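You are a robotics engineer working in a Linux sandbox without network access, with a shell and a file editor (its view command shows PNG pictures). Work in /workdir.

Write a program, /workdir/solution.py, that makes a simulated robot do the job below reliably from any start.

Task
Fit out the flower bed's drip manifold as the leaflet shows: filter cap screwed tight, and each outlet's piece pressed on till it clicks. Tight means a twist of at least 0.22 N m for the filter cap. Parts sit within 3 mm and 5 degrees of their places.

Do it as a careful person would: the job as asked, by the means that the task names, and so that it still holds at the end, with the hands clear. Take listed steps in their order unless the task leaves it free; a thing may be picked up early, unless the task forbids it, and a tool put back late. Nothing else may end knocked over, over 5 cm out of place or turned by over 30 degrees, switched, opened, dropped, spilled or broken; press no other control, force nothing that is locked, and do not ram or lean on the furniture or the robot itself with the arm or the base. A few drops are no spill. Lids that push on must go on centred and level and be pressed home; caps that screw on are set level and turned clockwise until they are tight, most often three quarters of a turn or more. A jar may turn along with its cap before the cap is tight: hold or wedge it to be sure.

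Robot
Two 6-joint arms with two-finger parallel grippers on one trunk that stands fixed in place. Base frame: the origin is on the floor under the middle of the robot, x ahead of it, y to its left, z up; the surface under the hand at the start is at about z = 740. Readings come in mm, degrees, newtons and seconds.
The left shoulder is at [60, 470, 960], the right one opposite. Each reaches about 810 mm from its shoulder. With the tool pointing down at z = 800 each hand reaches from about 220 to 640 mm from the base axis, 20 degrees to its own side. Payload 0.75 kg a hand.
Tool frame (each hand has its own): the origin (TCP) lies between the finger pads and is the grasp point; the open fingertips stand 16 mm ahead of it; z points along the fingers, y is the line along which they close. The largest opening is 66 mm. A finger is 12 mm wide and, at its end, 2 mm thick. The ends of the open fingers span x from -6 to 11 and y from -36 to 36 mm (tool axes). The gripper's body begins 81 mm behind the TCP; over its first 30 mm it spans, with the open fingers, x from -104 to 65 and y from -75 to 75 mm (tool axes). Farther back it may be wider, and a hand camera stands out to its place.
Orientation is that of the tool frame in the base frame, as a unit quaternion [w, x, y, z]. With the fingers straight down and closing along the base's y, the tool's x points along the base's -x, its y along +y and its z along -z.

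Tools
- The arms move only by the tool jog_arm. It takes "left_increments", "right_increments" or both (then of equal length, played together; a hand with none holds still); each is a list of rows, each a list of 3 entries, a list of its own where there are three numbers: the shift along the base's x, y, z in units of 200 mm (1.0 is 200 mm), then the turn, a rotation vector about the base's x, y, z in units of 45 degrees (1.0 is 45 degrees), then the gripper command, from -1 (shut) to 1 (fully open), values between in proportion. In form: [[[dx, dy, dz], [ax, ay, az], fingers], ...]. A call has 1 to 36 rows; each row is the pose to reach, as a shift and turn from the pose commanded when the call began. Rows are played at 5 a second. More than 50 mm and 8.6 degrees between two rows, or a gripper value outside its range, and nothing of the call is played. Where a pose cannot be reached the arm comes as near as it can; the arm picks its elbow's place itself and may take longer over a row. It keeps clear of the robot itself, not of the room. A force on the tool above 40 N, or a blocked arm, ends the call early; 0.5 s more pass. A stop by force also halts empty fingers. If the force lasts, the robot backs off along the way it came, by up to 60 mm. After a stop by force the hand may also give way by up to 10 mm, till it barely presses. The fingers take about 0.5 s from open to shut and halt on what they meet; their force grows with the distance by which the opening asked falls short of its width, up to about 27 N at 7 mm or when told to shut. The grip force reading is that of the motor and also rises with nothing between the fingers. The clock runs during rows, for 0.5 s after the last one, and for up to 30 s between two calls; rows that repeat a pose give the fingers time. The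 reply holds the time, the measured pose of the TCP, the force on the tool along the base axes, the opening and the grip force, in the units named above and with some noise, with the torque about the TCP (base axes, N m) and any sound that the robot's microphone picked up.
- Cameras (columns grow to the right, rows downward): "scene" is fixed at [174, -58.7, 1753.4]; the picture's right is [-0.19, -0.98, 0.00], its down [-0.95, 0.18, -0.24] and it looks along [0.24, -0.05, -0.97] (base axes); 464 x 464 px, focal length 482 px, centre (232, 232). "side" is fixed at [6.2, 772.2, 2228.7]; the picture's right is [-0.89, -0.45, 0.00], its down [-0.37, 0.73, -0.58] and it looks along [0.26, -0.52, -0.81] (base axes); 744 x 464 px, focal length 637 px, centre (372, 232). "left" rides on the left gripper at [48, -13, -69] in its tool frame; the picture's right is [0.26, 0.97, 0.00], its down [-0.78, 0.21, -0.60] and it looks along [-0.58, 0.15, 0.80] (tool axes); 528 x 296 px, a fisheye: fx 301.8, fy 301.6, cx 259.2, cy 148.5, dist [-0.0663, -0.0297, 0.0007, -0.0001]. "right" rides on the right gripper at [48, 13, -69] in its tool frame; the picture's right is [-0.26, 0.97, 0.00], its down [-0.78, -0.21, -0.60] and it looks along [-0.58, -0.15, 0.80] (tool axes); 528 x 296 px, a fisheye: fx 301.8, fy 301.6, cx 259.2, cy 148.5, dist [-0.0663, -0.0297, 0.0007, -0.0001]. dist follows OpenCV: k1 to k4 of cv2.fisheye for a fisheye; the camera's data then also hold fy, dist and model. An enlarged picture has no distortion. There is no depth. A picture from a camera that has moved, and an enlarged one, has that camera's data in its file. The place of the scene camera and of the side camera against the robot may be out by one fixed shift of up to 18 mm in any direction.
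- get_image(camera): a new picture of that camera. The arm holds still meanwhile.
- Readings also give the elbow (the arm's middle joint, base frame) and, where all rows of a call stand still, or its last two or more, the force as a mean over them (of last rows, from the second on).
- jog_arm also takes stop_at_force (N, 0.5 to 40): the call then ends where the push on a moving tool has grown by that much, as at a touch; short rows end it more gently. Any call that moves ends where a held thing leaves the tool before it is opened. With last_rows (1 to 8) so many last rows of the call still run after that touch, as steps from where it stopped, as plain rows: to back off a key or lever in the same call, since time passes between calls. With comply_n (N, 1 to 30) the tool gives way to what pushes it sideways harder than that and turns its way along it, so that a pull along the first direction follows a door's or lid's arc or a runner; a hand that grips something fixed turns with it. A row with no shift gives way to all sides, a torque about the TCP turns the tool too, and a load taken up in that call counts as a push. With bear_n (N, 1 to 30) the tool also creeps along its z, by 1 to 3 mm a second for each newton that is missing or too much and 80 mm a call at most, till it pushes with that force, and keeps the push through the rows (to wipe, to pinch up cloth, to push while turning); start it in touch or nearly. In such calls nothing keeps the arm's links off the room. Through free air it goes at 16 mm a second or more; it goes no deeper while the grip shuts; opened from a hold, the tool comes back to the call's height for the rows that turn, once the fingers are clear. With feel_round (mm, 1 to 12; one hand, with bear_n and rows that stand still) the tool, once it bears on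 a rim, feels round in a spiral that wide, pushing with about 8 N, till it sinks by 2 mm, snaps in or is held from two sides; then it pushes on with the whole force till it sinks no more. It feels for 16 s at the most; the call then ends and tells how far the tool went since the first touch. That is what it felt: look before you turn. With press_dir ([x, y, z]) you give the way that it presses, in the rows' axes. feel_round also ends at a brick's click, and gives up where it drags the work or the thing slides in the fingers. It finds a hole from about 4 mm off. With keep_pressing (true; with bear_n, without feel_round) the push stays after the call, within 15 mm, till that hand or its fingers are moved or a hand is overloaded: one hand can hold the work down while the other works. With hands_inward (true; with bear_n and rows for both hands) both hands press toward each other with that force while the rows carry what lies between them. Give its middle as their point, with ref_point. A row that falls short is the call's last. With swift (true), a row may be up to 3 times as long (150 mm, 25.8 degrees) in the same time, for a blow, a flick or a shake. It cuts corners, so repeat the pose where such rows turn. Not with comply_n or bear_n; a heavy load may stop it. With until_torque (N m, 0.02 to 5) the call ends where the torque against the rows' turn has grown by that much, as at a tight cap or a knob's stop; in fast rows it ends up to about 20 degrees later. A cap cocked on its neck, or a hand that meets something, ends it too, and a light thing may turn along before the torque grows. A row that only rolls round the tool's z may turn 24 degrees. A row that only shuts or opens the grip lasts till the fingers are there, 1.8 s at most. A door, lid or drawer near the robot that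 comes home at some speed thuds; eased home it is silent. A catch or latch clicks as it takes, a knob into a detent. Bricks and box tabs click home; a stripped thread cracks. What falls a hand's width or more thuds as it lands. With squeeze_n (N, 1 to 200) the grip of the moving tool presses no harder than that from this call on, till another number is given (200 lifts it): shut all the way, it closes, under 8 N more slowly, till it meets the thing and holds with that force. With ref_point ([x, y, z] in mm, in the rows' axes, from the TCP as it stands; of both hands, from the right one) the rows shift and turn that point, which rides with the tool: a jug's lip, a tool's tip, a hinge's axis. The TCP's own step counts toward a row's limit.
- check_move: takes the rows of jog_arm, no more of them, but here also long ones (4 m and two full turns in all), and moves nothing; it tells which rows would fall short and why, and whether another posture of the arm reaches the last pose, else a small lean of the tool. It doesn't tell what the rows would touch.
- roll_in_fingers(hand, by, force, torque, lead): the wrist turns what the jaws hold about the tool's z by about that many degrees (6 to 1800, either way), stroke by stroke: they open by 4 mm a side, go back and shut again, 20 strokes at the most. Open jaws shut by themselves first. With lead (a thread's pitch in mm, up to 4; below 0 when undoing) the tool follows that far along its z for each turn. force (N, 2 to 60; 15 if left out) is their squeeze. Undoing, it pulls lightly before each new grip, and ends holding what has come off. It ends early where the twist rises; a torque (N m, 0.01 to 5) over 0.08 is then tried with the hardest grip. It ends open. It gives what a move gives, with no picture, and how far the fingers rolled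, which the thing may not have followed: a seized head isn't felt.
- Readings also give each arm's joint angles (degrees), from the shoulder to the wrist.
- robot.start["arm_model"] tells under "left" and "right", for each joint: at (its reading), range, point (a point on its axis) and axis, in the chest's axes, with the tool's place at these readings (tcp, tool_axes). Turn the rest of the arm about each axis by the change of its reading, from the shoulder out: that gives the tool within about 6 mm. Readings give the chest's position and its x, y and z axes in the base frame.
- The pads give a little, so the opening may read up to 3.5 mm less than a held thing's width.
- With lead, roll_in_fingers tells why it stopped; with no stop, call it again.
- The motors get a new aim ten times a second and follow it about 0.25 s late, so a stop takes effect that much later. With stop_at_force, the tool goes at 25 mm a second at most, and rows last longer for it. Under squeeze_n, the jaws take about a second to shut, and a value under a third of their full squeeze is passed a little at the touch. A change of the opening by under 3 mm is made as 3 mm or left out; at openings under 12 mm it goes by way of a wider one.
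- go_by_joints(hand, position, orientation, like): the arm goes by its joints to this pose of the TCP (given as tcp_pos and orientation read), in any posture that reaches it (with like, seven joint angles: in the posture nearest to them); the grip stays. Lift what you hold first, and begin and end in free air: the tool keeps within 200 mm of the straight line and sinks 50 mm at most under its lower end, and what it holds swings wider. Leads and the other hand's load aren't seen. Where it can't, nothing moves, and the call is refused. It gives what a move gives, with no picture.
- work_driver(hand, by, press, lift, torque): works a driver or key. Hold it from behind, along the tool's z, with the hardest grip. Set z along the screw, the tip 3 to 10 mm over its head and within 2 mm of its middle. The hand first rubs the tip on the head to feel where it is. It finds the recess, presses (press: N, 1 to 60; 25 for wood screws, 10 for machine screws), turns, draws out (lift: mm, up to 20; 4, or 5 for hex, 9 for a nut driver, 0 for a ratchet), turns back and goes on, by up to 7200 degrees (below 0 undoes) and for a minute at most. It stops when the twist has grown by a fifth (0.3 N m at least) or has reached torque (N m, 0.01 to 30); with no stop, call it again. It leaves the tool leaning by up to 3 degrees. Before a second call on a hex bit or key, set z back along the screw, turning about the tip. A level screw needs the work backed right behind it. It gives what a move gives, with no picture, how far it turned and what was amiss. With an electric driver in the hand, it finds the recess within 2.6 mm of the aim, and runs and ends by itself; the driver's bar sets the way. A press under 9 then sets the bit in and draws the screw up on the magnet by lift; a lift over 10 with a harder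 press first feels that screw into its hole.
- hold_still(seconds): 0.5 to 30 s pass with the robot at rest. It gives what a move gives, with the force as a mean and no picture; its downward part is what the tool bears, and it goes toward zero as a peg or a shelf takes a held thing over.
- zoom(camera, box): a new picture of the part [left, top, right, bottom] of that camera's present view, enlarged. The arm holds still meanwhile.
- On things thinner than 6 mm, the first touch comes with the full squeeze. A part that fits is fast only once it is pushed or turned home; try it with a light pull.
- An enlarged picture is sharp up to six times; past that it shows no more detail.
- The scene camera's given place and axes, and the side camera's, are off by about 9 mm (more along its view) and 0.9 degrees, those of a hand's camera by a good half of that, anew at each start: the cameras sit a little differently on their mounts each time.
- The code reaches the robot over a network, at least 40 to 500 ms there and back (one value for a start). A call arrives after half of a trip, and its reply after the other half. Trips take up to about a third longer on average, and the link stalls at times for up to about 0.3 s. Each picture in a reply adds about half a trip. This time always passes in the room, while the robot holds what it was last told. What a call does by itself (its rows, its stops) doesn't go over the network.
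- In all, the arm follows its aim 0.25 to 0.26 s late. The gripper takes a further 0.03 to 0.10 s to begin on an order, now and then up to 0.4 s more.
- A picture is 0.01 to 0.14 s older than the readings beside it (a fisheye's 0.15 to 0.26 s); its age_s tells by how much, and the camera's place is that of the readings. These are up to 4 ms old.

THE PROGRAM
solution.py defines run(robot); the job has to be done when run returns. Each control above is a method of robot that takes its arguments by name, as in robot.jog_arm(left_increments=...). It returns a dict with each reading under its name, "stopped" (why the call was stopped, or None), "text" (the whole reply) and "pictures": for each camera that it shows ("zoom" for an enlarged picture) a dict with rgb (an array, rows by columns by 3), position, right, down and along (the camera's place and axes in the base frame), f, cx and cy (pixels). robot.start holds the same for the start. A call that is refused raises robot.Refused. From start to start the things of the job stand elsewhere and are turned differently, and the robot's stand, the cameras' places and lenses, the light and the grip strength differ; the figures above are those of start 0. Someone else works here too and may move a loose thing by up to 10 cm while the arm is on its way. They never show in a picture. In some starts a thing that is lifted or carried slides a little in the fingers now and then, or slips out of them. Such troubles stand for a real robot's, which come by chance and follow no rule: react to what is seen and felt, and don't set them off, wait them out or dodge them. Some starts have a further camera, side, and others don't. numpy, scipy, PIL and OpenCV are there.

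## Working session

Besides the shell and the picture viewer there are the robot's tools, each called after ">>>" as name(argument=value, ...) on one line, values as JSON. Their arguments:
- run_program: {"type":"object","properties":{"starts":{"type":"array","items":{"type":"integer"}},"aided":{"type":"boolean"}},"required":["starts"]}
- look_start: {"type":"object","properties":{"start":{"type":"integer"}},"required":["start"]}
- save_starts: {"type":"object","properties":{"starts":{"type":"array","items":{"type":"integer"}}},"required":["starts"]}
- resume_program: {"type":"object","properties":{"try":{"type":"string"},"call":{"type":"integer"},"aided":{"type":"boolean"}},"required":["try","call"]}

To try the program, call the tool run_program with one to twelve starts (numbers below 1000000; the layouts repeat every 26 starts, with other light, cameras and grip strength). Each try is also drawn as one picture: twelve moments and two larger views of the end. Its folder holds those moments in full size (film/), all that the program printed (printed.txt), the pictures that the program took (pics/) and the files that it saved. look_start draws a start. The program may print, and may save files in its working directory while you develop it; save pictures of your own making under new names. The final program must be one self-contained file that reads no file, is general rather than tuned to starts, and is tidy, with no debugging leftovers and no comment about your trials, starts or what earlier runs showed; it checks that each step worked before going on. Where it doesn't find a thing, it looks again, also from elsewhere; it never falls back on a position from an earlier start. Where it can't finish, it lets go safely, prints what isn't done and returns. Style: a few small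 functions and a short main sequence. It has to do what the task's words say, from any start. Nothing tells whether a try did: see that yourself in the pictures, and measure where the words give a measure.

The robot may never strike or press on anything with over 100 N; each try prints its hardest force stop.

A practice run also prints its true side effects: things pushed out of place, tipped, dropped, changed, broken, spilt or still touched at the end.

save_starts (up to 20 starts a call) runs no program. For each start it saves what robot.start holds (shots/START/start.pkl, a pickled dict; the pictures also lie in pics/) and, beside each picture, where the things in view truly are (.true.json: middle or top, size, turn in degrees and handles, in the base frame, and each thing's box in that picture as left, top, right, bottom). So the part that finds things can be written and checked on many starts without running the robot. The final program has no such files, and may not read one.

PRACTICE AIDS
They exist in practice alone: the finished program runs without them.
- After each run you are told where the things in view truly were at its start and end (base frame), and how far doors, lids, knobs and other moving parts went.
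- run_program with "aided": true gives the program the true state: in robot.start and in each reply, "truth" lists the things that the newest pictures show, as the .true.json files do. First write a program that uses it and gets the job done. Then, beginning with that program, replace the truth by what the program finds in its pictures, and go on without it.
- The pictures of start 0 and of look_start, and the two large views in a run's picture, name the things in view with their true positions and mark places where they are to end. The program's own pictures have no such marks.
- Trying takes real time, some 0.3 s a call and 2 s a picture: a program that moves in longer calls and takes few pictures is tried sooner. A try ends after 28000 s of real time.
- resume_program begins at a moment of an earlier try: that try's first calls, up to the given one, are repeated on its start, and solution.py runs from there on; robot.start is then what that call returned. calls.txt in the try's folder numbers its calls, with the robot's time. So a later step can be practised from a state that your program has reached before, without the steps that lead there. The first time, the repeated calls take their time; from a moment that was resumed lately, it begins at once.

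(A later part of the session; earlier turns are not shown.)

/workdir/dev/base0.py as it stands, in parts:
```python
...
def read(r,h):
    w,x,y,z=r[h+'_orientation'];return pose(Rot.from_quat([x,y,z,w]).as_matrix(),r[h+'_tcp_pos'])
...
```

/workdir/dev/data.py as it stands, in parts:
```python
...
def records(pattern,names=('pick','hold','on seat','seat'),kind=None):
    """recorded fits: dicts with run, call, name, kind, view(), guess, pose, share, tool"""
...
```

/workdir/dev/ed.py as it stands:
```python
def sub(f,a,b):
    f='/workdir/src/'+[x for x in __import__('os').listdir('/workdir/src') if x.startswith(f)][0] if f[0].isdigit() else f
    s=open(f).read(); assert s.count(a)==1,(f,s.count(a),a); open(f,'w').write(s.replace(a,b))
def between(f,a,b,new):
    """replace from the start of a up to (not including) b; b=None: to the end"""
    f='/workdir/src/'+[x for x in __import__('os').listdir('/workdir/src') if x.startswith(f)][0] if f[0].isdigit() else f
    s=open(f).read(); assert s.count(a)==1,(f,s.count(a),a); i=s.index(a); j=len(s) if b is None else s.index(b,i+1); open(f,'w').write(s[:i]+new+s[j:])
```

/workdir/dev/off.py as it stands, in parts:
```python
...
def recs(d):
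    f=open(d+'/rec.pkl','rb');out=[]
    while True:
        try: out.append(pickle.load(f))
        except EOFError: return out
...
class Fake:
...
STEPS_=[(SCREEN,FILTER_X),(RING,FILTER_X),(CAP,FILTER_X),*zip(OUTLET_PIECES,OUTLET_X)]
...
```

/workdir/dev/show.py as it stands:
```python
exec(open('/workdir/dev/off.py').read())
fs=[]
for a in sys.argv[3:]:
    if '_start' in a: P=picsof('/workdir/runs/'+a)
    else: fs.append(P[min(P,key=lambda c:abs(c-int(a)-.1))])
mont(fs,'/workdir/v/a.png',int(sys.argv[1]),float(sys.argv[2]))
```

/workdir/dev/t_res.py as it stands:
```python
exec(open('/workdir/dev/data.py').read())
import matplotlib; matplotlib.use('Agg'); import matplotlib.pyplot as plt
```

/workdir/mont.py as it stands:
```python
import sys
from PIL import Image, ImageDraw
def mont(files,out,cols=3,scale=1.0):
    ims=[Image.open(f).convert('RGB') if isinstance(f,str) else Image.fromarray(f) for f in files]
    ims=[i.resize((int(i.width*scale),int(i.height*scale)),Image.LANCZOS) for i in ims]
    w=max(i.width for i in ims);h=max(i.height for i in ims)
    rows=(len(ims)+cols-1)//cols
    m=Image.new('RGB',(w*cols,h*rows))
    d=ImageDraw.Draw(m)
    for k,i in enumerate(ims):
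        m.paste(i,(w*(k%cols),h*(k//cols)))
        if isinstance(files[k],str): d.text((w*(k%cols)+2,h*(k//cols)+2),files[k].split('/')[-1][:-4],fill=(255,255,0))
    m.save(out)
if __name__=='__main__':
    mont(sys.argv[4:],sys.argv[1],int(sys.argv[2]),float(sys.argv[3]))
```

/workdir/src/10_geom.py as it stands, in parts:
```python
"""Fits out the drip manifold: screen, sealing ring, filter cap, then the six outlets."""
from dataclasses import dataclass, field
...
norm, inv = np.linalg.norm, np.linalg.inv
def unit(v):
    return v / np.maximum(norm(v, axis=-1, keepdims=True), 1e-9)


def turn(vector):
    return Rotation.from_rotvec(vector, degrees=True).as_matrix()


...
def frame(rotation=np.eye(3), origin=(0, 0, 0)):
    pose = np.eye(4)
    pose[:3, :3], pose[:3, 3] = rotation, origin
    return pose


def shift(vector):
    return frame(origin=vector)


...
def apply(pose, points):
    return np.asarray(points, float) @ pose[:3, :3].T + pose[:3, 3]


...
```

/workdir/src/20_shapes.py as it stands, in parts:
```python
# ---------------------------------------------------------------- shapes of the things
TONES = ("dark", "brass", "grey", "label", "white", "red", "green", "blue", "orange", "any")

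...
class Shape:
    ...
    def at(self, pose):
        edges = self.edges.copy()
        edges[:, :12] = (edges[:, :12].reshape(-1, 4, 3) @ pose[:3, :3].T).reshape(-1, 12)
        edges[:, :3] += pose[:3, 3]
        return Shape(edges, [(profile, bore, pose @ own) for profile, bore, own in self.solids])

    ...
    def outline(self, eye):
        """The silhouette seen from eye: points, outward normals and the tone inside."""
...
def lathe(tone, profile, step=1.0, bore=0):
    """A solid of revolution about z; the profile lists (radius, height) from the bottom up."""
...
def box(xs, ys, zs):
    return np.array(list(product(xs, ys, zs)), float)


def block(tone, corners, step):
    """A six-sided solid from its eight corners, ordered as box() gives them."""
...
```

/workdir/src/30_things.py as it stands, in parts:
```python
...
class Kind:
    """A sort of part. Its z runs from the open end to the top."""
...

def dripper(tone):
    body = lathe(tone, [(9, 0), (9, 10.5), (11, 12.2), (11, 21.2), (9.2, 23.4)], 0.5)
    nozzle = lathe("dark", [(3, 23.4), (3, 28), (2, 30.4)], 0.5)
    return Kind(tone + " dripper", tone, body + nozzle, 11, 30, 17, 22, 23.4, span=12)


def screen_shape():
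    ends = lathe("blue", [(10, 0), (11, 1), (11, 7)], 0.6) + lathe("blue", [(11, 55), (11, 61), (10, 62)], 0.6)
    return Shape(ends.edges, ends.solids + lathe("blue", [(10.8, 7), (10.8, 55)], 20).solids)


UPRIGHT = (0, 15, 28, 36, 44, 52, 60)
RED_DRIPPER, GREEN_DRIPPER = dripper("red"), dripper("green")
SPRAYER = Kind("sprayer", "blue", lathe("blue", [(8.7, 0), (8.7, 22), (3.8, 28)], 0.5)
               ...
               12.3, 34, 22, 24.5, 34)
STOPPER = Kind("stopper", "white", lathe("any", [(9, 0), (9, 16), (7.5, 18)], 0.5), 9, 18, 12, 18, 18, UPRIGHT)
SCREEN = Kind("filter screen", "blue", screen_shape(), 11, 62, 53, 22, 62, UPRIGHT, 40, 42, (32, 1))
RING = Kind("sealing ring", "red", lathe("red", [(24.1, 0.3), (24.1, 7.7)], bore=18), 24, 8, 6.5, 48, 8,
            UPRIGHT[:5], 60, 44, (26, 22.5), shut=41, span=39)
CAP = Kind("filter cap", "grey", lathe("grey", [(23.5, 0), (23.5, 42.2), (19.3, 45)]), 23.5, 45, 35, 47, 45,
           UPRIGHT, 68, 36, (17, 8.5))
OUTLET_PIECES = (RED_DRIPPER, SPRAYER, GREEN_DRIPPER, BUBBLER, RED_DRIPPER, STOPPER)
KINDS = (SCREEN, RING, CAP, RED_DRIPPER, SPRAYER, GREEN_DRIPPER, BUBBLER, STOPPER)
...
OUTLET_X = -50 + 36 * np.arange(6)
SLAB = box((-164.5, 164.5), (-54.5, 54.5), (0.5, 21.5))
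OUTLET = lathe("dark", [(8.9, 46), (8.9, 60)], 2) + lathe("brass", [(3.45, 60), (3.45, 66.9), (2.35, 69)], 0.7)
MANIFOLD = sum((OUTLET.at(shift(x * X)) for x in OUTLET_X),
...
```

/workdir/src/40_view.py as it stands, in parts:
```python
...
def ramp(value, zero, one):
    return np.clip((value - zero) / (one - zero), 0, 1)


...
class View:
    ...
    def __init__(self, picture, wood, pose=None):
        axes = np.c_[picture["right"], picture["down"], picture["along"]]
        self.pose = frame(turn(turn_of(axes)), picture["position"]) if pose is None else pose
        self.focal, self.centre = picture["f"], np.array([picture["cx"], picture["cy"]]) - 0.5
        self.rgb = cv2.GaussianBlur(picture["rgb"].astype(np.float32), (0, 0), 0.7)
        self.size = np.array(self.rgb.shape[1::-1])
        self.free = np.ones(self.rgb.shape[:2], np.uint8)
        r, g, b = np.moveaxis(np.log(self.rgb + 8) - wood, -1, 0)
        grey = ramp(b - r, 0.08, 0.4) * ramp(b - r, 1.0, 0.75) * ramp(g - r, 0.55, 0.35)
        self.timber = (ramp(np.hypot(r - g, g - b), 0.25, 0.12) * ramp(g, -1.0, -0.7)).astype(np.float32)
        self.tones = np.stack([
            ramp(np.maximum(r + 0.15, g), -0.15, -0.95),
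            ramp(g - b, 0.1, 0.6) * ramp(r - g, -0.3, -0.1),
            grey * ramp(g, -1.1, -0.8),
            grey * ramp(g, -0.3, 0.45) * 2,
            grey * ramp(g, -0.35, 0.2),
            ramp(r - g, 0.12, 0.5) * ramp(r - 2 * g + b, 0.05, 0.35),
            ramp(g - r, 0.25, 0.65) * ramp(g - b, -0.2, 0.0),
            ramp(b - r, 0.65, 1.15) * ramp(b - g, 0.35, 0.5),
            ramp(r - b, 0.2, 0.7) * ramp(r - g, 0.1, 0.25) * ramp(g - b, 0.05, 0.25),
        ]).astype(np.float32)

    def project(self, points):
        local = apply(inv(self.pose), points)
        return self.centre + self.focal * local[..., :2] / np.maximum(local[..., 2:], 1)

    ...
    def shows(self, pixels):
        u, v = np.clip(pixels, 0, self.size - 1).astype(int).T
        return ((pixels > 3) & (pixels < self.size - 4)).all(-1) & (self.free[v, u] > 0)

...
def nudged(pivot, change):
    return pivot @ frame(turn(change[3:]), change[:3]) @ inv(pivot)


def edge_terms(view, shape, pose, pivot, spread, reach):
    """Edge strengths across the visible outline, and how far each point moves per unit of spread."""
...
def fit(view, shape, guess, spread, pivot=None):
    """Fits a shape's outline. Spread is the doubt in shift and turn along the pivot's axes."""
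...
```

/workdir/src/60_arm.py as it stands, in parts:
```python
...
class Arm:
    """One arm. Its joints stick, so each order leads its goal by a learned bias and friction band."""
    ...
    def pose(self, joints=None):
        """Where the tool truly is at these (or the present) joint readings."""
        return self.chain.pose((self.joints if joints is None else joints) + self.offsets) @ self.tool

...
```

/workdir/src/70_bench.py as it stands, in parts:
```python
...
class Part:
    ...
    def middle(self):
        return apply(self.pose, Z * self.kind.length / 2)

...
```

View /workdir/v/a.png

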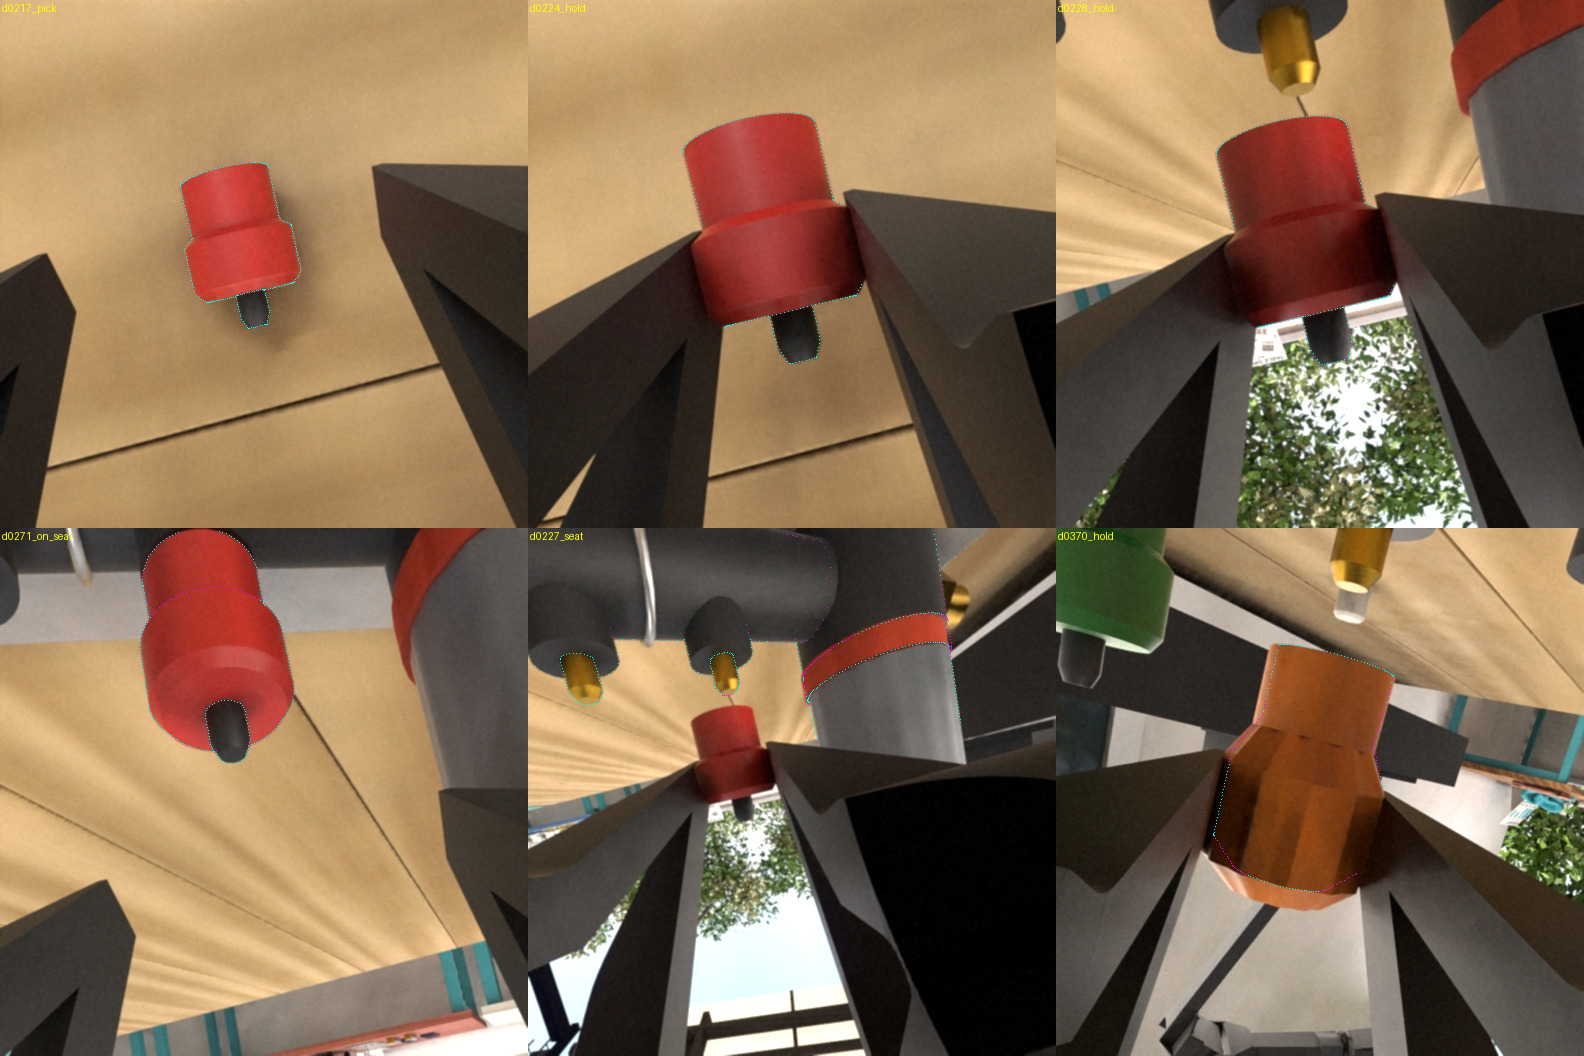

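```bash
cd /workdir && python3 - <<'E'
exec(open('/workdir/dev/ed.py').read())
sub('20','"blue", "orange", "any")','"blue", "orange", "warm", "any")')
sub('40','''ramp(g - b, 0.05, 0.25),
''','''ramp(g - b, 0.05, 0.25),
            ramp(r - g, 0.03, 0.33),
''')
E
cat > dev/t_bundle.py <<'E'
exec(open('/workdir/dev/data.py').read())
from scipy.spatial import cKDTree
D=dict(d_r1=9,d_z1=10.5,d_r2=11,d_z2=12.2,d_z3=21.2,d_r3=9.2,d_z4=23.4,d_rn=3,d_z5=28,d_rt=2,d_z6=30.4,
 s_r1=8.7,s_z1=22,s_r2=3.8,s_z2=28,s_rs=3,s_z3=40,s_r4=11,s_z4=45.4,s_r5=10.4,s_z5=47,
 b_r1=9,b_z1=10.4,b_r2=12.3,b_z2=16,b_z3=30,b_r3=8.4,b_z4=34,
 p_r1=9,p_z1=16,p_r2=7.5,p_z2=18,
 r_r=24.1,r_z0=.3,r_z1=7.7,c_r=23.5,c_z1=42.2,c_r2=19.3,c_z2=45,
 m_boss=8.9,m_top=60,m_barb=3.45,m_bz=66.9,m_bt=2.35,m_bh=69,m_pr=12.7,m_pz=40.2,m_hr=23.9,m_sx=164.5,m_sy=54.5,m_fx=-108,m_nr=17)
def mk(name,d):
    g=type('o',(),d)
    if 'dripper' in name: return lathe('warm' if 'red' in name else 'green',[(g.d_r1,0),(g.d_r1,g.d_z1),(g.d_r2,g.d_z2),(g.d_r2,g.d_z3),(g.d_r3,g.d_z4)],.5)+lathe('dark',[(g.d_rn,g.d_z4),(g.d_rn,g.d_z5),(g.d_rt,g.d_z6)],.5)
    if name=='sprayer': return lathe('blue',[(g.s_r1,0),(g.s_r1,g.s_z1),(g.s_r2,g.s_z2)],.5)+lathe('dark',[(g.s_rs,g.s_z2),(g.s_rs,g.s_z3)])+lathe('blue',[(g.s_rs,g.s_z3),(g.s_r4,g.s_z4),(g.s_r5,g.s_z5)],.5)
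    if name=='bubbler': return lathe('warm',[(g.b_r1,0),(g.b_r1,g.b_z1),(g.b_r2,g.b_z2),(g.b_r2,g.b_z3),(g.b_r3,g.b_z4)],.5)
    if name=='stopper': return lathe('any',[(g.p_r1,0),(g.p_r1,g.p_z1),(g.p_r2,g.p_z2)],.5)
    if name=='sealing ring': return lathe('warm',[(g.r_r,g.r_z0),(g.r_r,g.r_z1)],bore=18)
    if name=='filter cap': return lathe('grey',[(g.c_r,0),(g.c_r,g.c_z1),(g.c_r2,g.c_z2)])
    if name=='filter screen': return SCREEN.shape
    o=lathe("dark",[(g.m_boss,46),(g.m_boss,g.m_top)],2)+lathe("brass",[(g.m_barb,g.m_top),(g.m_barb,g.m_bz),(g.m_bt,g.m_bh)],.7)
    return sum((o.at(shift(x*X)) for x in OUTLET_X),block("grey",box((-g.m_sx,g.m_sx),(-g.m_sy,g.m_sy),(.5,21.5)),4)+block("label",box((-70,150),(-55,-31),(22,22.1)),3)
      +lathe("dark",[(g.m_pr,0),(g.m_pr,233),(10.7,236)],3).at(frame(turn(90*Y),(-84,0,g.m_pz)))+lathe("dark",[(g.m_hr,22),(g.m_hr,60),(g.m_nr,60),(g.m_nr,80.5),(15.5,82)],1.5).at(shift(g.m_fx*X)))
R=records(sys.argv[1]);groups=[];last=None
ST=[(k,x) for k,x in STEPS_]
for r in R:
    if r['name']=='seat' and r['share']>.5:
        parts=[('m',frame())]
        for k,x in ST:
            c=apply(r['pose'],(x,0,k.seat+k.length/2))
            for t in r['truth'] or []:
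                if t['name'] in k.name and norm((t['centre']-c)[:2])<6 and abs(t['centre'][2]-740-k.seat-k.length/2)<12: parts.append((k.name,shift((x,0,k.seat if k is not CAP else t['centre'][2]-762.5))))
        last=dict(pose=r['pose'],pivot=shift(r['cam'][:3,3]+r['cam'][:3,2]*110),spread=[3,3,3,.4,.4,.4],views=[(r['view'](),parts)],r=r);groups.append(last)
    elif r['name']=='on seat' and last['r']['call']==r['call']-1 and r['kind'] in OUTLET_PIECES:
        x=OUTLET_X[abs(OUTLET_X-(inv(last['pose'])@r['pose'])[0,3]).argmin()]
        last['views'][0]=(last['views'][0][0],[p for p in last['views'][0][1] if p[1][0,3]!=x])
        last['views'].append((r['view'](),last['views'][0][1]+[(r['kind'].name,shift((x,0,61.1)))]))
    elif r['name'] in('hold','pick') and r['share']>.6 and r['kind'] not in (SCREEN,RING) and r['call']%2:
        groups.append(dict(pose=r['pose'],pivot=r['pose'],spread=[5,5,5,3,3,0],views=[(r['view'](),[(r['kind'].name,frame())])],r=r))
print(len(groups));free=list(D);n=len(free);D0=dict(D)
pre={'d':['red dripper','green dripper'],'s':['sprayer'],'b':['bubbler'],'p':['stopper'],'r':['sealing ring'],'c':['filter cap'],'m':['m']}
for it in range(6):
    S={k:mk(k,D) for k in ['m']+[k.name for k in KINDS]};J={k:np.zeros((len(S[k].edges),3,n),np.float32) for k in S}
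    for j,key in enumerate(free):
        for k in pre[key[0]]:
            for e in (.002,-.002):
                s2=mk(k,{**D,key:D[key]+e})
                if s2.edges.shape==S[k].edges.shape: J[k][:,:,j]=(s2.edges[:,:3]-S[k].edges[:,:3])/e;break
    H=np.eye(n)/.5**2;g=-np.array([D[k]-D0[k] for k in free])/.5**2;back=[];sh_=[]
    for G in groups:
        MV,DD,F,W=[],[],[],[];pose=G['pose'];spread=np.array(G['spread'],float)
        for view,parts in G['views']:
            sh=S[parts[0][0]].at(parts[0][1])
            for k,p in parts[1:]: sh=sh+S[k].at(p)
            T=edge_terms(view,sh,pose,G['pivot'],spread,.7)
            if T is None: continue
            st,off,mv,pix,tones=T
            p,out,_=sh.outline(apply(inv(pose),view.pose[:3,3]));seen=view.shows(view.project(apply(pose,p)));p=p[seen];out=out[seen];idx=cKDTree(sh.edges[:,:3]).query(p)[1]
            P=apply(pose,p);O=out@pose[:3,:3].T
            t=unit(view.project(P+.1*np.cross(O,unit(P-view.pose[:3,3])))-pix);nn=t[:,::-1]*[1,-1]
            sc=abs(((view.project(P+.01*O)-pix)*nn).sum(1))*100
            DD.append(np.einsum('pij,pi->pj',np.vstack([J[k] for k,_ in parts])[idx],out)*sc[:,None])
            wd=np.maximum(1.2,sc*1.0*0.6**it)[:,None]
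            near=st*np.exp(-.5*(off/wd)**2);peak=st**2*(abs(off-off[near.argmax(1)][:,None])<1.6)+1e-9;found=(peak*off).sum(1)/peak.sum(1)
            W.append(near.max(1)/(1+(found/wd[:,0])**2)/4);F.append(found);MV.append(mv);sh_.append(near.max(1).mean())
        mv,Dm,found,w=np.vstack(MV),np.vstack(DD),np.concatenate(F),np.concatenate(W)
        A=inv(mv.T*w@mv+np.eye(6));B=mv.T*w@Dm;a=mv.T@(w*found)
        H+=Dm.T*w@Dm-B.T@A@B;g+=Dm.T@(w*found)-B.T@A@a;back.append((A,B,a,spread))
    x=np.linalg.solve(H,g)
    for k,v in zip(free,x): D[k]+=v
    for G,(A,B,a,spread) in zip(groups,back): G['pose']=nudged(G['pivot'],A@(a-B@x)*spread)@G['pose']
    print(it,np.mean(sh_),flush=True)
sd=np.sqrt(np.diag(inv(H)))
for p in pre: print(' '.join('%s %.2f->%.2f(%.2f)'%(k,D0[k],D[k],s) for k,s in zip(free,sd) if k[0]==p))
for G in groups:
    r=G['r']
    if r['name']=='pick': print(r['run'],r['side'],r['kind'].name,'height',round(Part(r['kind'],G['pose']).middle[2]-740,1),end='; ')
E
time python3 dev/t_bundle.py '01[5-8]*'
```

```text
100
0 0.7736860686662739
1 0.7628306603633133
2 0.738938759433338
3 0.7218106200161462
4 0.7174186748199571
5 0.7171238932764326
d_r1 9.00->8.97(0.01) d_z1 10.50->10.48(0.07) d_r2 11.00->10.95(0.02) d_z2 12.20->12.12(0.06) d_z3 21.20->21.14(0.06) d_r3 9.20->9.47(0.03) d_z4 23.40->23.14(0.03) d_rn 3.00->2.95(0.01) d_z5 28.00->28.16(0.08) d_rt 2.00->1.94(0.04) d_z6 30.40->30.18(0.04)
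s_r1 8.70->8.97(0.02) s_z1 22.00->22.13(0.07) s_r2 3.80->3.71(0.08) s_z2 28.00->28.18(0.05) s_rs 3.00->2.94(0.02) s_z3 40.00->40.08(0.08) s_r4 11.00->10.88(0.04) s_z4 45.40->45.11(0.09) s_r5 10.40->10.90(0.04) s_z5 47.00->47.19(0.07)
b_r1 9.00->8.98(0.03) b_z1 10.40->10.38(0.13) b_r2 12.30->12.33(0.04) b_z2 16.00->15.92(0.13) b_z3 30.00->29.70(0.11) b_r3 8.40->8.14(0.13) b_z4 34.00->33.90(0.13)
p_r1 9.00->9.05(0.04) p_z1 16.00->15.90(0.21) p_r2 7.50->7.53(0.24) p_z2 18.00->18.07(0.29)
r_r 24.10->24.13(0.05) r_z0 0.30->-0.43(0.07) r_z1 7.70->7.39(0.18)
c_r 23.50->23.23(0.05) c_z1 42.20->42.43(0.17) c_r2 19.30->19.55(0.38) c_z2 45.00->44.98(0.23)
m_boss 8.90->8.92(0.02) m_top 60.00->60.03(0.05) m_barb 3.45->3.50(0.01) m_bz 66.90->66.84(0.09) m_bt 2.35->2.33(0.07) m_bh 69.00->68.82(0.07) m_pr 12.70->12.78(0.02) m_pz 40.20->40.17(0.05) m_hr 23.90->23.83(0.03) m_sx 164.50->164.52(0.10) m_sy 54.50->54.60(0.04) m_fx -108.00->-107.92(0.07) m_nr 17.00->16.88(0.07)
015_start1 left filter cap height 22.2; 015_start1 right sprayer height 11.1; 015_start1 right green dripper height 12.2; 015_start1 right bubbler height 13.7; 015_start20 left filter cap height 22.9; 015_start20 right red dripper height 11.2; 015_start20 right sprayer height 9.7; 015_start20 right green dripper height 10.7; 015_start20 right red dripper height 10.6; 015_start20 right stopper height 8.8; 018_start2 right red dripper height 9.4; 018_start2 left green dripper height 8.6; 018_start2 right red dripper height 9.8; 018_start6 left filter cap height 22.3; 018_start6 right red dripper height 10.0; 018_start6 right red dripper height 9.7; 018_start6 right red dripper height 10.1; 018_start6 right sprayer height 8.7; 018_start6 right green dripper height 8.4; 018_start6 right bubbler height 12.8; 018_start6 right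 bubbler height 12.7; 018_start6 right bubbler height 12.9; 018_start6 right bubbler height 12.7; 
real	0m35.081s
user	0m49.411s
sys	0m1.566s
```

```bash
cd /workdir && python3 - <<'E'
exec(open('/workdir/dev/ed.py').read())
between('30','def dripper(tone):','def screen_shape','''def dripper(tone, edges):
    body = lathe(edges, [(8.97, 0), (8.97, 10.5), (10.95, 12.1), (10.95, 21.1), (9.47, 23.1)], 0.5)
    nozzle = lathe("dark", [(2.95, 23.1), (2.95, 28.1), (1.95, 30.1)], 0.5)
    return Kind(tone + " dripper", tone, body + nozzle, 11, 30, 17, 22, 23, span=12)


''')
between('30','RED_DRIPPER, GREEN_DRIPPER = ','STOPPER = Kind','''RED_DRIPPER, GREEN_DRIPPER = dripper("red", "warm"), dripper("green", "green")
SPRAYER = Kind("sprayer", "blue", lathe("blue", [(8.97, 0), (8.97, 22.1), (3.7, 28.1)], 0.5)
               + lathe("dark", [(2.95, 28.1), (2.95, 40)])
               + lathe("blue", [(2.95, 40), (10.9, 45.1), (10.9, 47.1)], 0.5), 11, 47, 17, 18, 47)
BUBBLER = Kind("bubbler", "orange", lathe("warm", [(8.97, 0), (8.97, 10.4), (12.35, 16), (12.35, 29.8), (8.2, 34)], 0.5),
               12.3, 34, 22, 24.5, 34)
''')
sub('30','lathe("red", [(24.1, 0.3), (24.1, 7.7)], bore=18)','lathe("warm", [(24.1, 0), (24.1, 7.8)], bore=18)')
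sub('30','[(23.5, 0), (23.5, 42.2), (19.3, 45)]','[(23.35, 0), (23.35, 42.3), (19.5, 45)]')
sub('30','[(3.45, 60), (3.45, 66.9), (2.35, 69)]','[(3.5, 60), (3.5, 66.9), (2.35, 68.9)]')
E
cat > dev/t_hold.py <<'E'
exec(open('/workdir/dev/data.py').read())
R=records(sys.argv[1],('hold','pick'));prev=None
for r in R:
    k=r['kind']
    if r['name']=='pick': prev=None;continue
    if k is RING or (len(sys.argv)>2 and sys.argv[2] not in k.name): continue
    v=r['view']();g=r['guess'] if prev is None else r['cam']@prev
    # tool frame from nominal mount
    a=Arm(Fake(0),r['side']);tool=r['cam']@inv(a.given_mount);piv=frame(tool[:3,:3],apply(g,k.waist*Z))
    n=fit(v,k.shape,g,(1.2,.5,1.2,2,4,2),piv);w=fit(v,k.shape,fit(v,k.shape,g,(4,.5,4,3,14,3),piv).pose,(1.2,.5,1.2,2,4,2),piv)
    d=lambda p:norm(apply(inv(r['cam'])@p,[0,0,0]))
    if prev is None: print('\n',r['run'],k.name,end=': ')
    print('#%d old %.1f(%.2f) new %.1f(%.2f)'%(r['call'],d(r['pose']),r['share'],d(n.pose),n.share)+(' WIDE %.1f(%.2f)'%(d(w.pose),w.share) if abs(d(w.pose)-d(n.pose))>1 else ''),end='; ')
    prev=inv(r['cam'])@n.pose
E
python3 dev/t_hold.py '01[5-8]*'
```

```text
 015_start1 filter screen: #64 old 140.7(0.72) new 140.7(0.72); #68 old 140.4(0.83) new 140.4(0.84); 
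 015_start1 filter cap: #94 old 117.0(0.73) new 116.7(0.75); #99 old 117.0(0.55) new 116.7(0.56); 
 015_start1 red dripper: #193 old 107.2(0.94) new 106.1(0.99); #198 old 107.2(0.75) new 106.1(0.83); 
 015_start1 sprayer: #228 old 108.1(0.62) new 108.9(0.68); #232 old 108.2(0.63) new 108.9(0.67); #239 old 108.1(0.63) new 108.9(0.66); 
 015_start1 green dripper: #273 old 110.3(0.60) new 109.6(0.60); #277 old 110.6(0.67) new 109.6(0.68); 
 015_start1 bubbler: #307 old 115.9(0.79) new 115.6(0.86); 
 015_start1 bubbler: #324 old 108.2(0.88) new 108.0(0.92); #328 old 109.6(0.51) new 109.4(0.82); 
 015_start1 red dripper: #364 old 109.5(0.76) new 108.7(0.94); #368 old 109.8(0.70) new 108.8(0.74); 
 015_start1 stopper: #402 old 113.6(0.85) new 113.6(0.85); #406 old 115.1(0.97) new 115.2(0.97); 
 015_start20 filter screen: #64 old 127.0(0.78) new 126.9(0.78); #68 old 126.4(0.79) new 126.4(0.79); 
 015_start20 filter cap: #100 old 109.3(0.87) new 109.1(0.84); #104 old 109.2(0.56) new 109.2(0.53); 
 015_start20 red dripper: #206 old 98.8(0.93) new 97.8(0.98); #211 old 98.8(0.74) new 97.8(0.82); 
 015_start20 sprayer: #243 old 96.1(0.71) new 97.3(0.78); #248 old 96.3(0.58) new 97.5(0.63); 
 015_start20 green dripper: #273 old 99.3(0.85) new 98.3(0.87); #278 old 99.3(0.70) new 98.3(0.69); 
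 015_start20 bubbler: #306 old 99.2(0.84) new 99.0(0.93); #310 old 99.6(0.46) new 99.1(0.85); #322 old 99.7(0.48) new 99.1(0.83); #329 old 99.5(0.49) new 98.7(0.86); 
 015_start20 red dripper: #359 old 98.8(0.89) new 97.9(0.98); #363 old 98.8(0.67) new 97.9(0.74); 
 015_start20 stopper: #396 old 106.8(0.91) new 106.8(0.90); #400 old 106.8(0.90) new 106.8(0.90); 
 018_start2 filter screen: #63 old 143.0(0.76) new 143.0(0.76); #67 old 142.9(0.84) new 142.9(0.84); #72 old 143.0(0.41) new 143.0(0.41); 
 018_start2 filter cap: #112 old 126.6(0.83) new 126.2(0.83); #116 old 126.5(0.63) new 126.0(0.60); #121 old 126.8(0.72) new 126.4(0.72); 
 018_start2 red dripper: #224 old 85.0(0.94) new 84.2(0.97); #228 old 84.9(0.89) new 84.3(0.93); #236 old 84.9(0.91) new 84.2(0.94); #244 old 85.2(0.88) new 84.3(0.89); #254 old 85.3(0.88) new 84.3(0.91); #262 old 85.3(0.88) new 84.3(0.91); #265 old 85.4(0.86) new 84.4(0.90); 
 018_start2 sprayer: #287 old 86.0(0.64) new 86.8(0.70); #292 old 86.1(0.60) new 86.8(0.62); #298 old 86.0(0.58) new 86.8(0.61); 
 018_start2 green dripper: #324 old 97.1(0.86) new 96.3(0.86); #326 old 97.1(0.69) new 96.1(0.69); 
 018_start2 green dripper: #338 old 96.9(0.86) new 96.0(0.85); #342 old 96.9(0.67) new 95.9(0.66); #346 old 97.0(0.66) new 96.0(0.66); 
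 018_start2 bubbler: #366 old 95.0(0.91) new 94.8(0.91); #370 old 102.7(0.53) new 94.7(0.76); #374 old 102.8(0.52) new 94.6(0.75); #381 old 102.9(0.51) new 94.7(0.75); #390 old 102.7(0.53) new 94.7(0.75); #398 old 102.7(0.50) new 94.6(0.76); #406 old 102.7(0.49) new 94.6(0.75); 
 018_start2 bubbler: #430 old 98.8(0.83) new 98.6(0.91); #434 old 101.1(0.59) new 100.9(0.82); #437 old 101.1(0.66) new 100.9(0.84); 
 018_start2 red dripper: #459 old 86.1(0.92) new 85.3(0.95); #463 old 86.2(0.84) new 85.3(0.90); #474 old 86.2(0.84) new 85.4(0.91); #484 old 86.3(0.84) new 85.4(0.92); #492 old 86.4(0.85) new 85.5(0.93); #499 old 86.5(0.86) new 85.5(0.93); 
 018_start2 red dripper: #527 old 85.2(0.96) new 84.5(0.99); #531 old 87.5(0.83) new 86.8(0.87); #535 old 87.7(0.79) new 86.8(0.87); 
 018_start2 stopper: #562 old 102.8(0.92) new 102.8(0.92); #566 old 102.8(0.95) new 102.8(0.95); #569 old 102.8(0.92) new 102.8(0.92); 
 018_start6 filter screen: #60 old 125.0(0.89) new 125.0(0.90); #65 old 124.6(0.91) new 124.6(0.92); #75 old 125.8(0.40) new 125.6(0.40); 
 018_start6 filter cap: #186 old 110.6(0.65) new 110.1(0.67); #191 old 110.6(0.56) new 109.9(0.56); #200 old 110.7(0.57) new 110.0(0.57); 
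 018_start6 red dripper: #415 old 112.2(0.95) new 111.3(0.96); #418 old 112.0(0.95) new 111.2(0.99); 
 018_start6 red dripper: #434 old 98.2(0.95) new 97.4(0.97); #439 old 98.4(0.85) new 97.4(0.84); #443 old 98.3(0.85) new 97.3(0.79); 
 018_start6 sprayer: #472 old 97.9(0.67) new 99.3(0.72); #477 old 97.6(0.66) new 98.9(0.74); #486 old 97.2(0.68) new 98.5(0.76); #489 old 97.1(0.70) new 98.6(0.75); 
 018_start6 green dripper: #514 old 95.7(0.77) new 95.0(0.77); #519 old 95.9(0.63) new 95.1(0.63); #527 old 96.1(0.59) new 95.4(0.60); 
```

```bash
cd /workdir; grep "^#9[5-9] \|^#10[0-9] \|^#16[3-9] " runs/018_start6/log.txt | cut -c1-150; python3 dev/show.py 4 0.75 018_start6 100 107 163 169 018_start2 87 91 98 104; python3 - <<'E'
exec(open('/workdir/dev/off.py').read())
for d,a,b in (('018_start6',99,112),('018_start6',152,172),('018_start2',80,101)):
  for n,c,x in recs('/workdir/runs/'+d):
    if a<=c<=b:
        if n=='note': print(c,x[3][:3,3].round(1),x[6],end=' | ')
        if n=='truth': print([(t['centre'],t['tilt']) for t in x if 'ring' in t['name']])
  print()
E
```

```text
#95 240s    mv l 6 [314.7  -1.3 790.5] err [ 0.5  0.  -3.5] miss [ 0. -0. -0.  0.  0.  0.] pull [ 0. -1. -1. -1.  1.  1.] bias [ 0.05  0.09  0.03  0.1
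#95 240s PLAN sealing ring right 0.54 False
#97 250s    mv l 40 [ 212.6  630.6 1025.6] err [ 0.4  1.4 -0.5] miss [ 0.22 -0.29  0.11 -0.1   0.13  0.08] pull [-1. -1.  1. -1.  1.  1.] bias [ 0.05 
#99 260s    mv r 40 [310.9  -0.8 802.1] err [-0.1  1.   2.2] miss [-0.01  0.16  0.2  -0.16 -0.15 -0.05] pull [ 1.  1. -1. -1. -1.  1.] bias [ 0.07 -0.
#100 260s pick sealing ring 0.81 [-1.   0.8 -2.   0.  -0.   0. ]
#101 263s    mv r 4 [310.    0.  782.3] err [-0.5  2.   2.9] miss [-0.1   0.32  0.   -0.02  0.16  0.05] pull [ 1.  1.  0. -1. -1.  1.] bias [ 0.07 -0.
#102 265s    mv r 1 [310.    0.  782.3] err [-1.  -0.4 -1.5] miss [-0.06 -0.15 -0.   -0.   -0.05  0.  ] pull [-1.  1.  0. -0.  1.  0.] bias [ 0.05 -0.
#103 268s    mv r 5 [310.    0.  760.3] err [-0.2  0.5  1.5] miss [-0.06  0.15  0.    0.03 -0.08  0.07] pull [-1.  1. -1. -1. -1.  1.] bias [ 0.03 -0.
#106 276s    mv r 3 [310.    0.  780.3] err [-0.5  1.1 -0.2] miss [-0.17 -0.11  0.09  0.29  0.05 -0.36] pull [-1. -1.  1.  1.  1. -1.] bias [ 0.02 -0.
#107 276s hold sealing ring 0.66 179.79 [8.6 1.  4.  0.1 7.  2.8] width 41.00
#108 282s    mv r 23 [579.1 -59.  893.4] err [-0.4 -1.8 -2.8] miss [ 0.1   0.11 -0.5   0.08  0.37 -0.11] pull [-1.  1. -1. -1. -1.  1.] bias [-0.02 -0
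#109 285s    mv r 2 [579.1 -59.  883.4] err [-2.  -0.5 -3.2] miss [-0.02 -0.   -0.41 -0.36 -0.03  0.28] pull [ 1.  1.  1. -1. -1.  1.] bias [ 0.   -0.
#163 390s hold sealing ring 0.89 208.48 [-0.  -0.   0.1  0.  -0.2 -0.4] width 41.20
#164 394s    mv r 2 [576.1 -61.8 867.8] err [-0.4  0.1  0.8] miss [ 0.   -0.06  0.34 -0.11 -0.5   0.37] pull [-1.  1.  1.  1. -1. -1.] bias [ 0.02 -0.
#165 398s    mv r 8 [576.1 -61.8 846.8] err [-0.9  0.3 -1.6] miss [-0. -0. -0. -0. -0.  0.] pull [ 0.  1.  1. -0. -1.  1.] bias [ 0.02 -0.1   0.34 -0.
#165 398s lower sealing ring 26 [-1.03  0.29 24.4 ] w 46.40
#166 399s    mv r 1 [576.1 -61.8 846.8] err [-0.6  0.4 -1.1] miss [-0.   -0.   -0.   -0.24  0.    0.  ] pull [-0. -0. -0. -1. -0.  0.] bias [ 0.02 -0.
#167 401s    mv r 1 [576.1 -61.8 846.8] err [ 0.5  0.7 -0. ] miss [-0.   -0.    0.04  0.11  0.   -0.  ] pull [-0. -0. -1. -1.  0.  0.] bias [ 0.02 -0.
#168 404s    mv r 2 [576.1 -61.8 843.3] err [-0.2 -0.4  1.2] miss [ 0.  0.  0. -0. -0.  0.] pull [-1.  1.  1.  1. -1. -1.] bias [ 0.02 -0.1   0.35 -0.
#168 404s lower sealing ring 22.50 [-0.25 -0.45 23.65] w 46.40
#169 404s hold sealing ring 0.64 151.27 [ 0.8  0.2 -1.7 -0.1  0.7 -0.1] width 46.40
#169 404s lowered [-2.37 -1.54 25.15] 0.76
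[([317.0, 2.0, 744.0], 0)]
99 [309.8  -1.6 800.3] 66.0 | [([317.0, 2.0, 744.0], 0)]
[([317.0, 2.0, 744.0], 0)]
101 [308.5  -0.  781.3] 66.0 | [([317.0, 2.0, 744.0], 0)]
102 [308.   -2.4 776.9] 66.0 | [([317.0, 2.0, 744.0], 0)]
103 [308.9  -1.7 758. ] 66.0 | [([317.0, 2.0, 744.0], 0)]
104 [308.7  -2.4 758.3] 66.0 | [([320.0, 2.0, 744.0], 0)]
105 [308.7  -1.2 759.4] 41.2 | [([319.0, 2.0, 744.0], 0)]
106 [308.5  -1.  776.2] 41.0 | [([319.0, 2.0, 744.0], 0)]
[([319.0, 2.0, 744.0], 0)]
108 [580.3 -63.6 889.8] 41.0 | [([319.0, 2.0, 744.0], 0)]
109 [578.8 -62.4 879.4] 41.0 | [([319.0, 2.0, 744.0], 0)]
[([319.0, 2.0, 744.0], 0)]
[([319.0, 2.0, 744.0], 0)]
112 [579.3 -62.1 917.4] 41.0 | 
[([274.0, 86.0, 744.0], 0)]
[([274.0, 86.0, 744.0], 0)]
153 [280.3  83.9 789.4] 66.0 | [([274.0, 86.0, 744.0], 0)]
154 [281.2  82.8 766.1] 66.0 | [([274.0, 86.0, 744.0], 0)]
155 [281.1  82.8 766.2] 66.0 | [([274.0, 87.0, 745.0], 0)]
156 [281.2  83.2 767. ] 41.2 | [([273.0, 84.0, 762.0], 0)]
157 [279.8  80.8 784.8] 41.2 | [([273.0, 84.0, 762.0], 0)]
[([579.0, -54.0, 865.0], 1)]
159 [576.7 -60.  884.4] 41.2 | [([581.0, -53.0, 868.0], 1)]
160 [578.1 -59.3 887.1] 41.2 | [([581.0, -56.0, 858.0], 1)]
161 [578.7 -62.2 877.7] 41.2 | [([581.0, -56.0, 858.0], 1)]
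[([582.0, -56.0, 858.0], 1)]
[([581.0, -57.0, 852.0], 1)]
164 [578.2 -63.4 871.4] 41.2 | [([580.0, -56.0, 829.0], 1)]
165 [578.  -63.5 848. ] 46.4 | [([581.0, -56.0, 829.0], 1)]
166 [578.3 -63.4 848.5] 46.4 | [([582.0, -56.0, 830.0], 1)]
167 [579.4 -63.1 849.5] 46.4 | [([581.0, -57.0, 828.0], 1)]
168 [578.7 -64.2 847.2] 46.4 | [([581.0, -57.0, 828.0], 1)]
[([581.0, -57.0, 828.0], 1)]
170 [578.8 -64.2 847.4] 46.4 | [([581.0, -56.0, 804.0], 0)]
171 [578.6 -64.2 845.7] 54.4 | [([581.0, -56.0, 804.0], 0)]
172 [577.5 -64.4 867.9] 54.4 | 
[([580.0, 354.0, 744.0], 0)]
[([580.0, 354.0, 744.0], 0)]
81 [580.5 352.4 786.6] 66.0 | [([580.0, 354.0, 744.0], 0)]
82 [576.9 353.8 783.8] 66.0 | [([580.0, 354.0, 744.0], 0)]
83 [578.5 353.6 761.5] 66.0 | [([580.0, 354.0, 744.0], 0)]
84 [578.6 353.6 761.6] 66.0 | [([580.0, 354.0, 744.0], 0)]
85 [578.9 353.5 761.7] 41.2 | [([580.0, 354.0, 762.0], 0)]
86 [578.3 353.2 779.4] 41.2 | [([580.0, 354.0, 762.0], 0)]
[([293.0, 224.0, 862.0], 1)]
88 [289.2 217.6 881.5] 41.2 | [([292.0, 225.0, 853.0], 1)]
89 [288.8 218.1 872.7] 41.2 | [([292.0, 225.0, 853.0], 1)]
[([292.0, 225.0, 853.0], 1)]
[([293.0, 225.0, 851.0], 0)]
92 [288.8 218.3 870.3] 41.2 | [([291.0, 225.0, 829.0], 1)]
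93 [287.8 219.  848.2] 46.5 | [([293.0, 224.0, 832.0], 0)]
94 [290.  218.5 851. ] 46.5 | [([291.0, 225.0, 829.0], 1)]
95 [287.5 219.1 847.7] 46.5 | [([294.0, 224.0, 830.0], 0)]
96 [290.3 218.6 849.6] 46.5 | [([292.0, 226.0, 825.0], 1)]
97 [288.7 220.  844.4] 46.5 | [([292.0, 226.0, 825.0], 1)]
[([291.0, 225.0, 825.0], 1)]
99 [287.8 219.1 844.4] 46.5 | [([294.0, 225.0, 804.0], 0)]
100 [287.2 218.8 844.6] 54.5 | [([294.0, 225.0, 804.0], 0)]
101 [285.6 218.9 871.2] 54.5 | 
```

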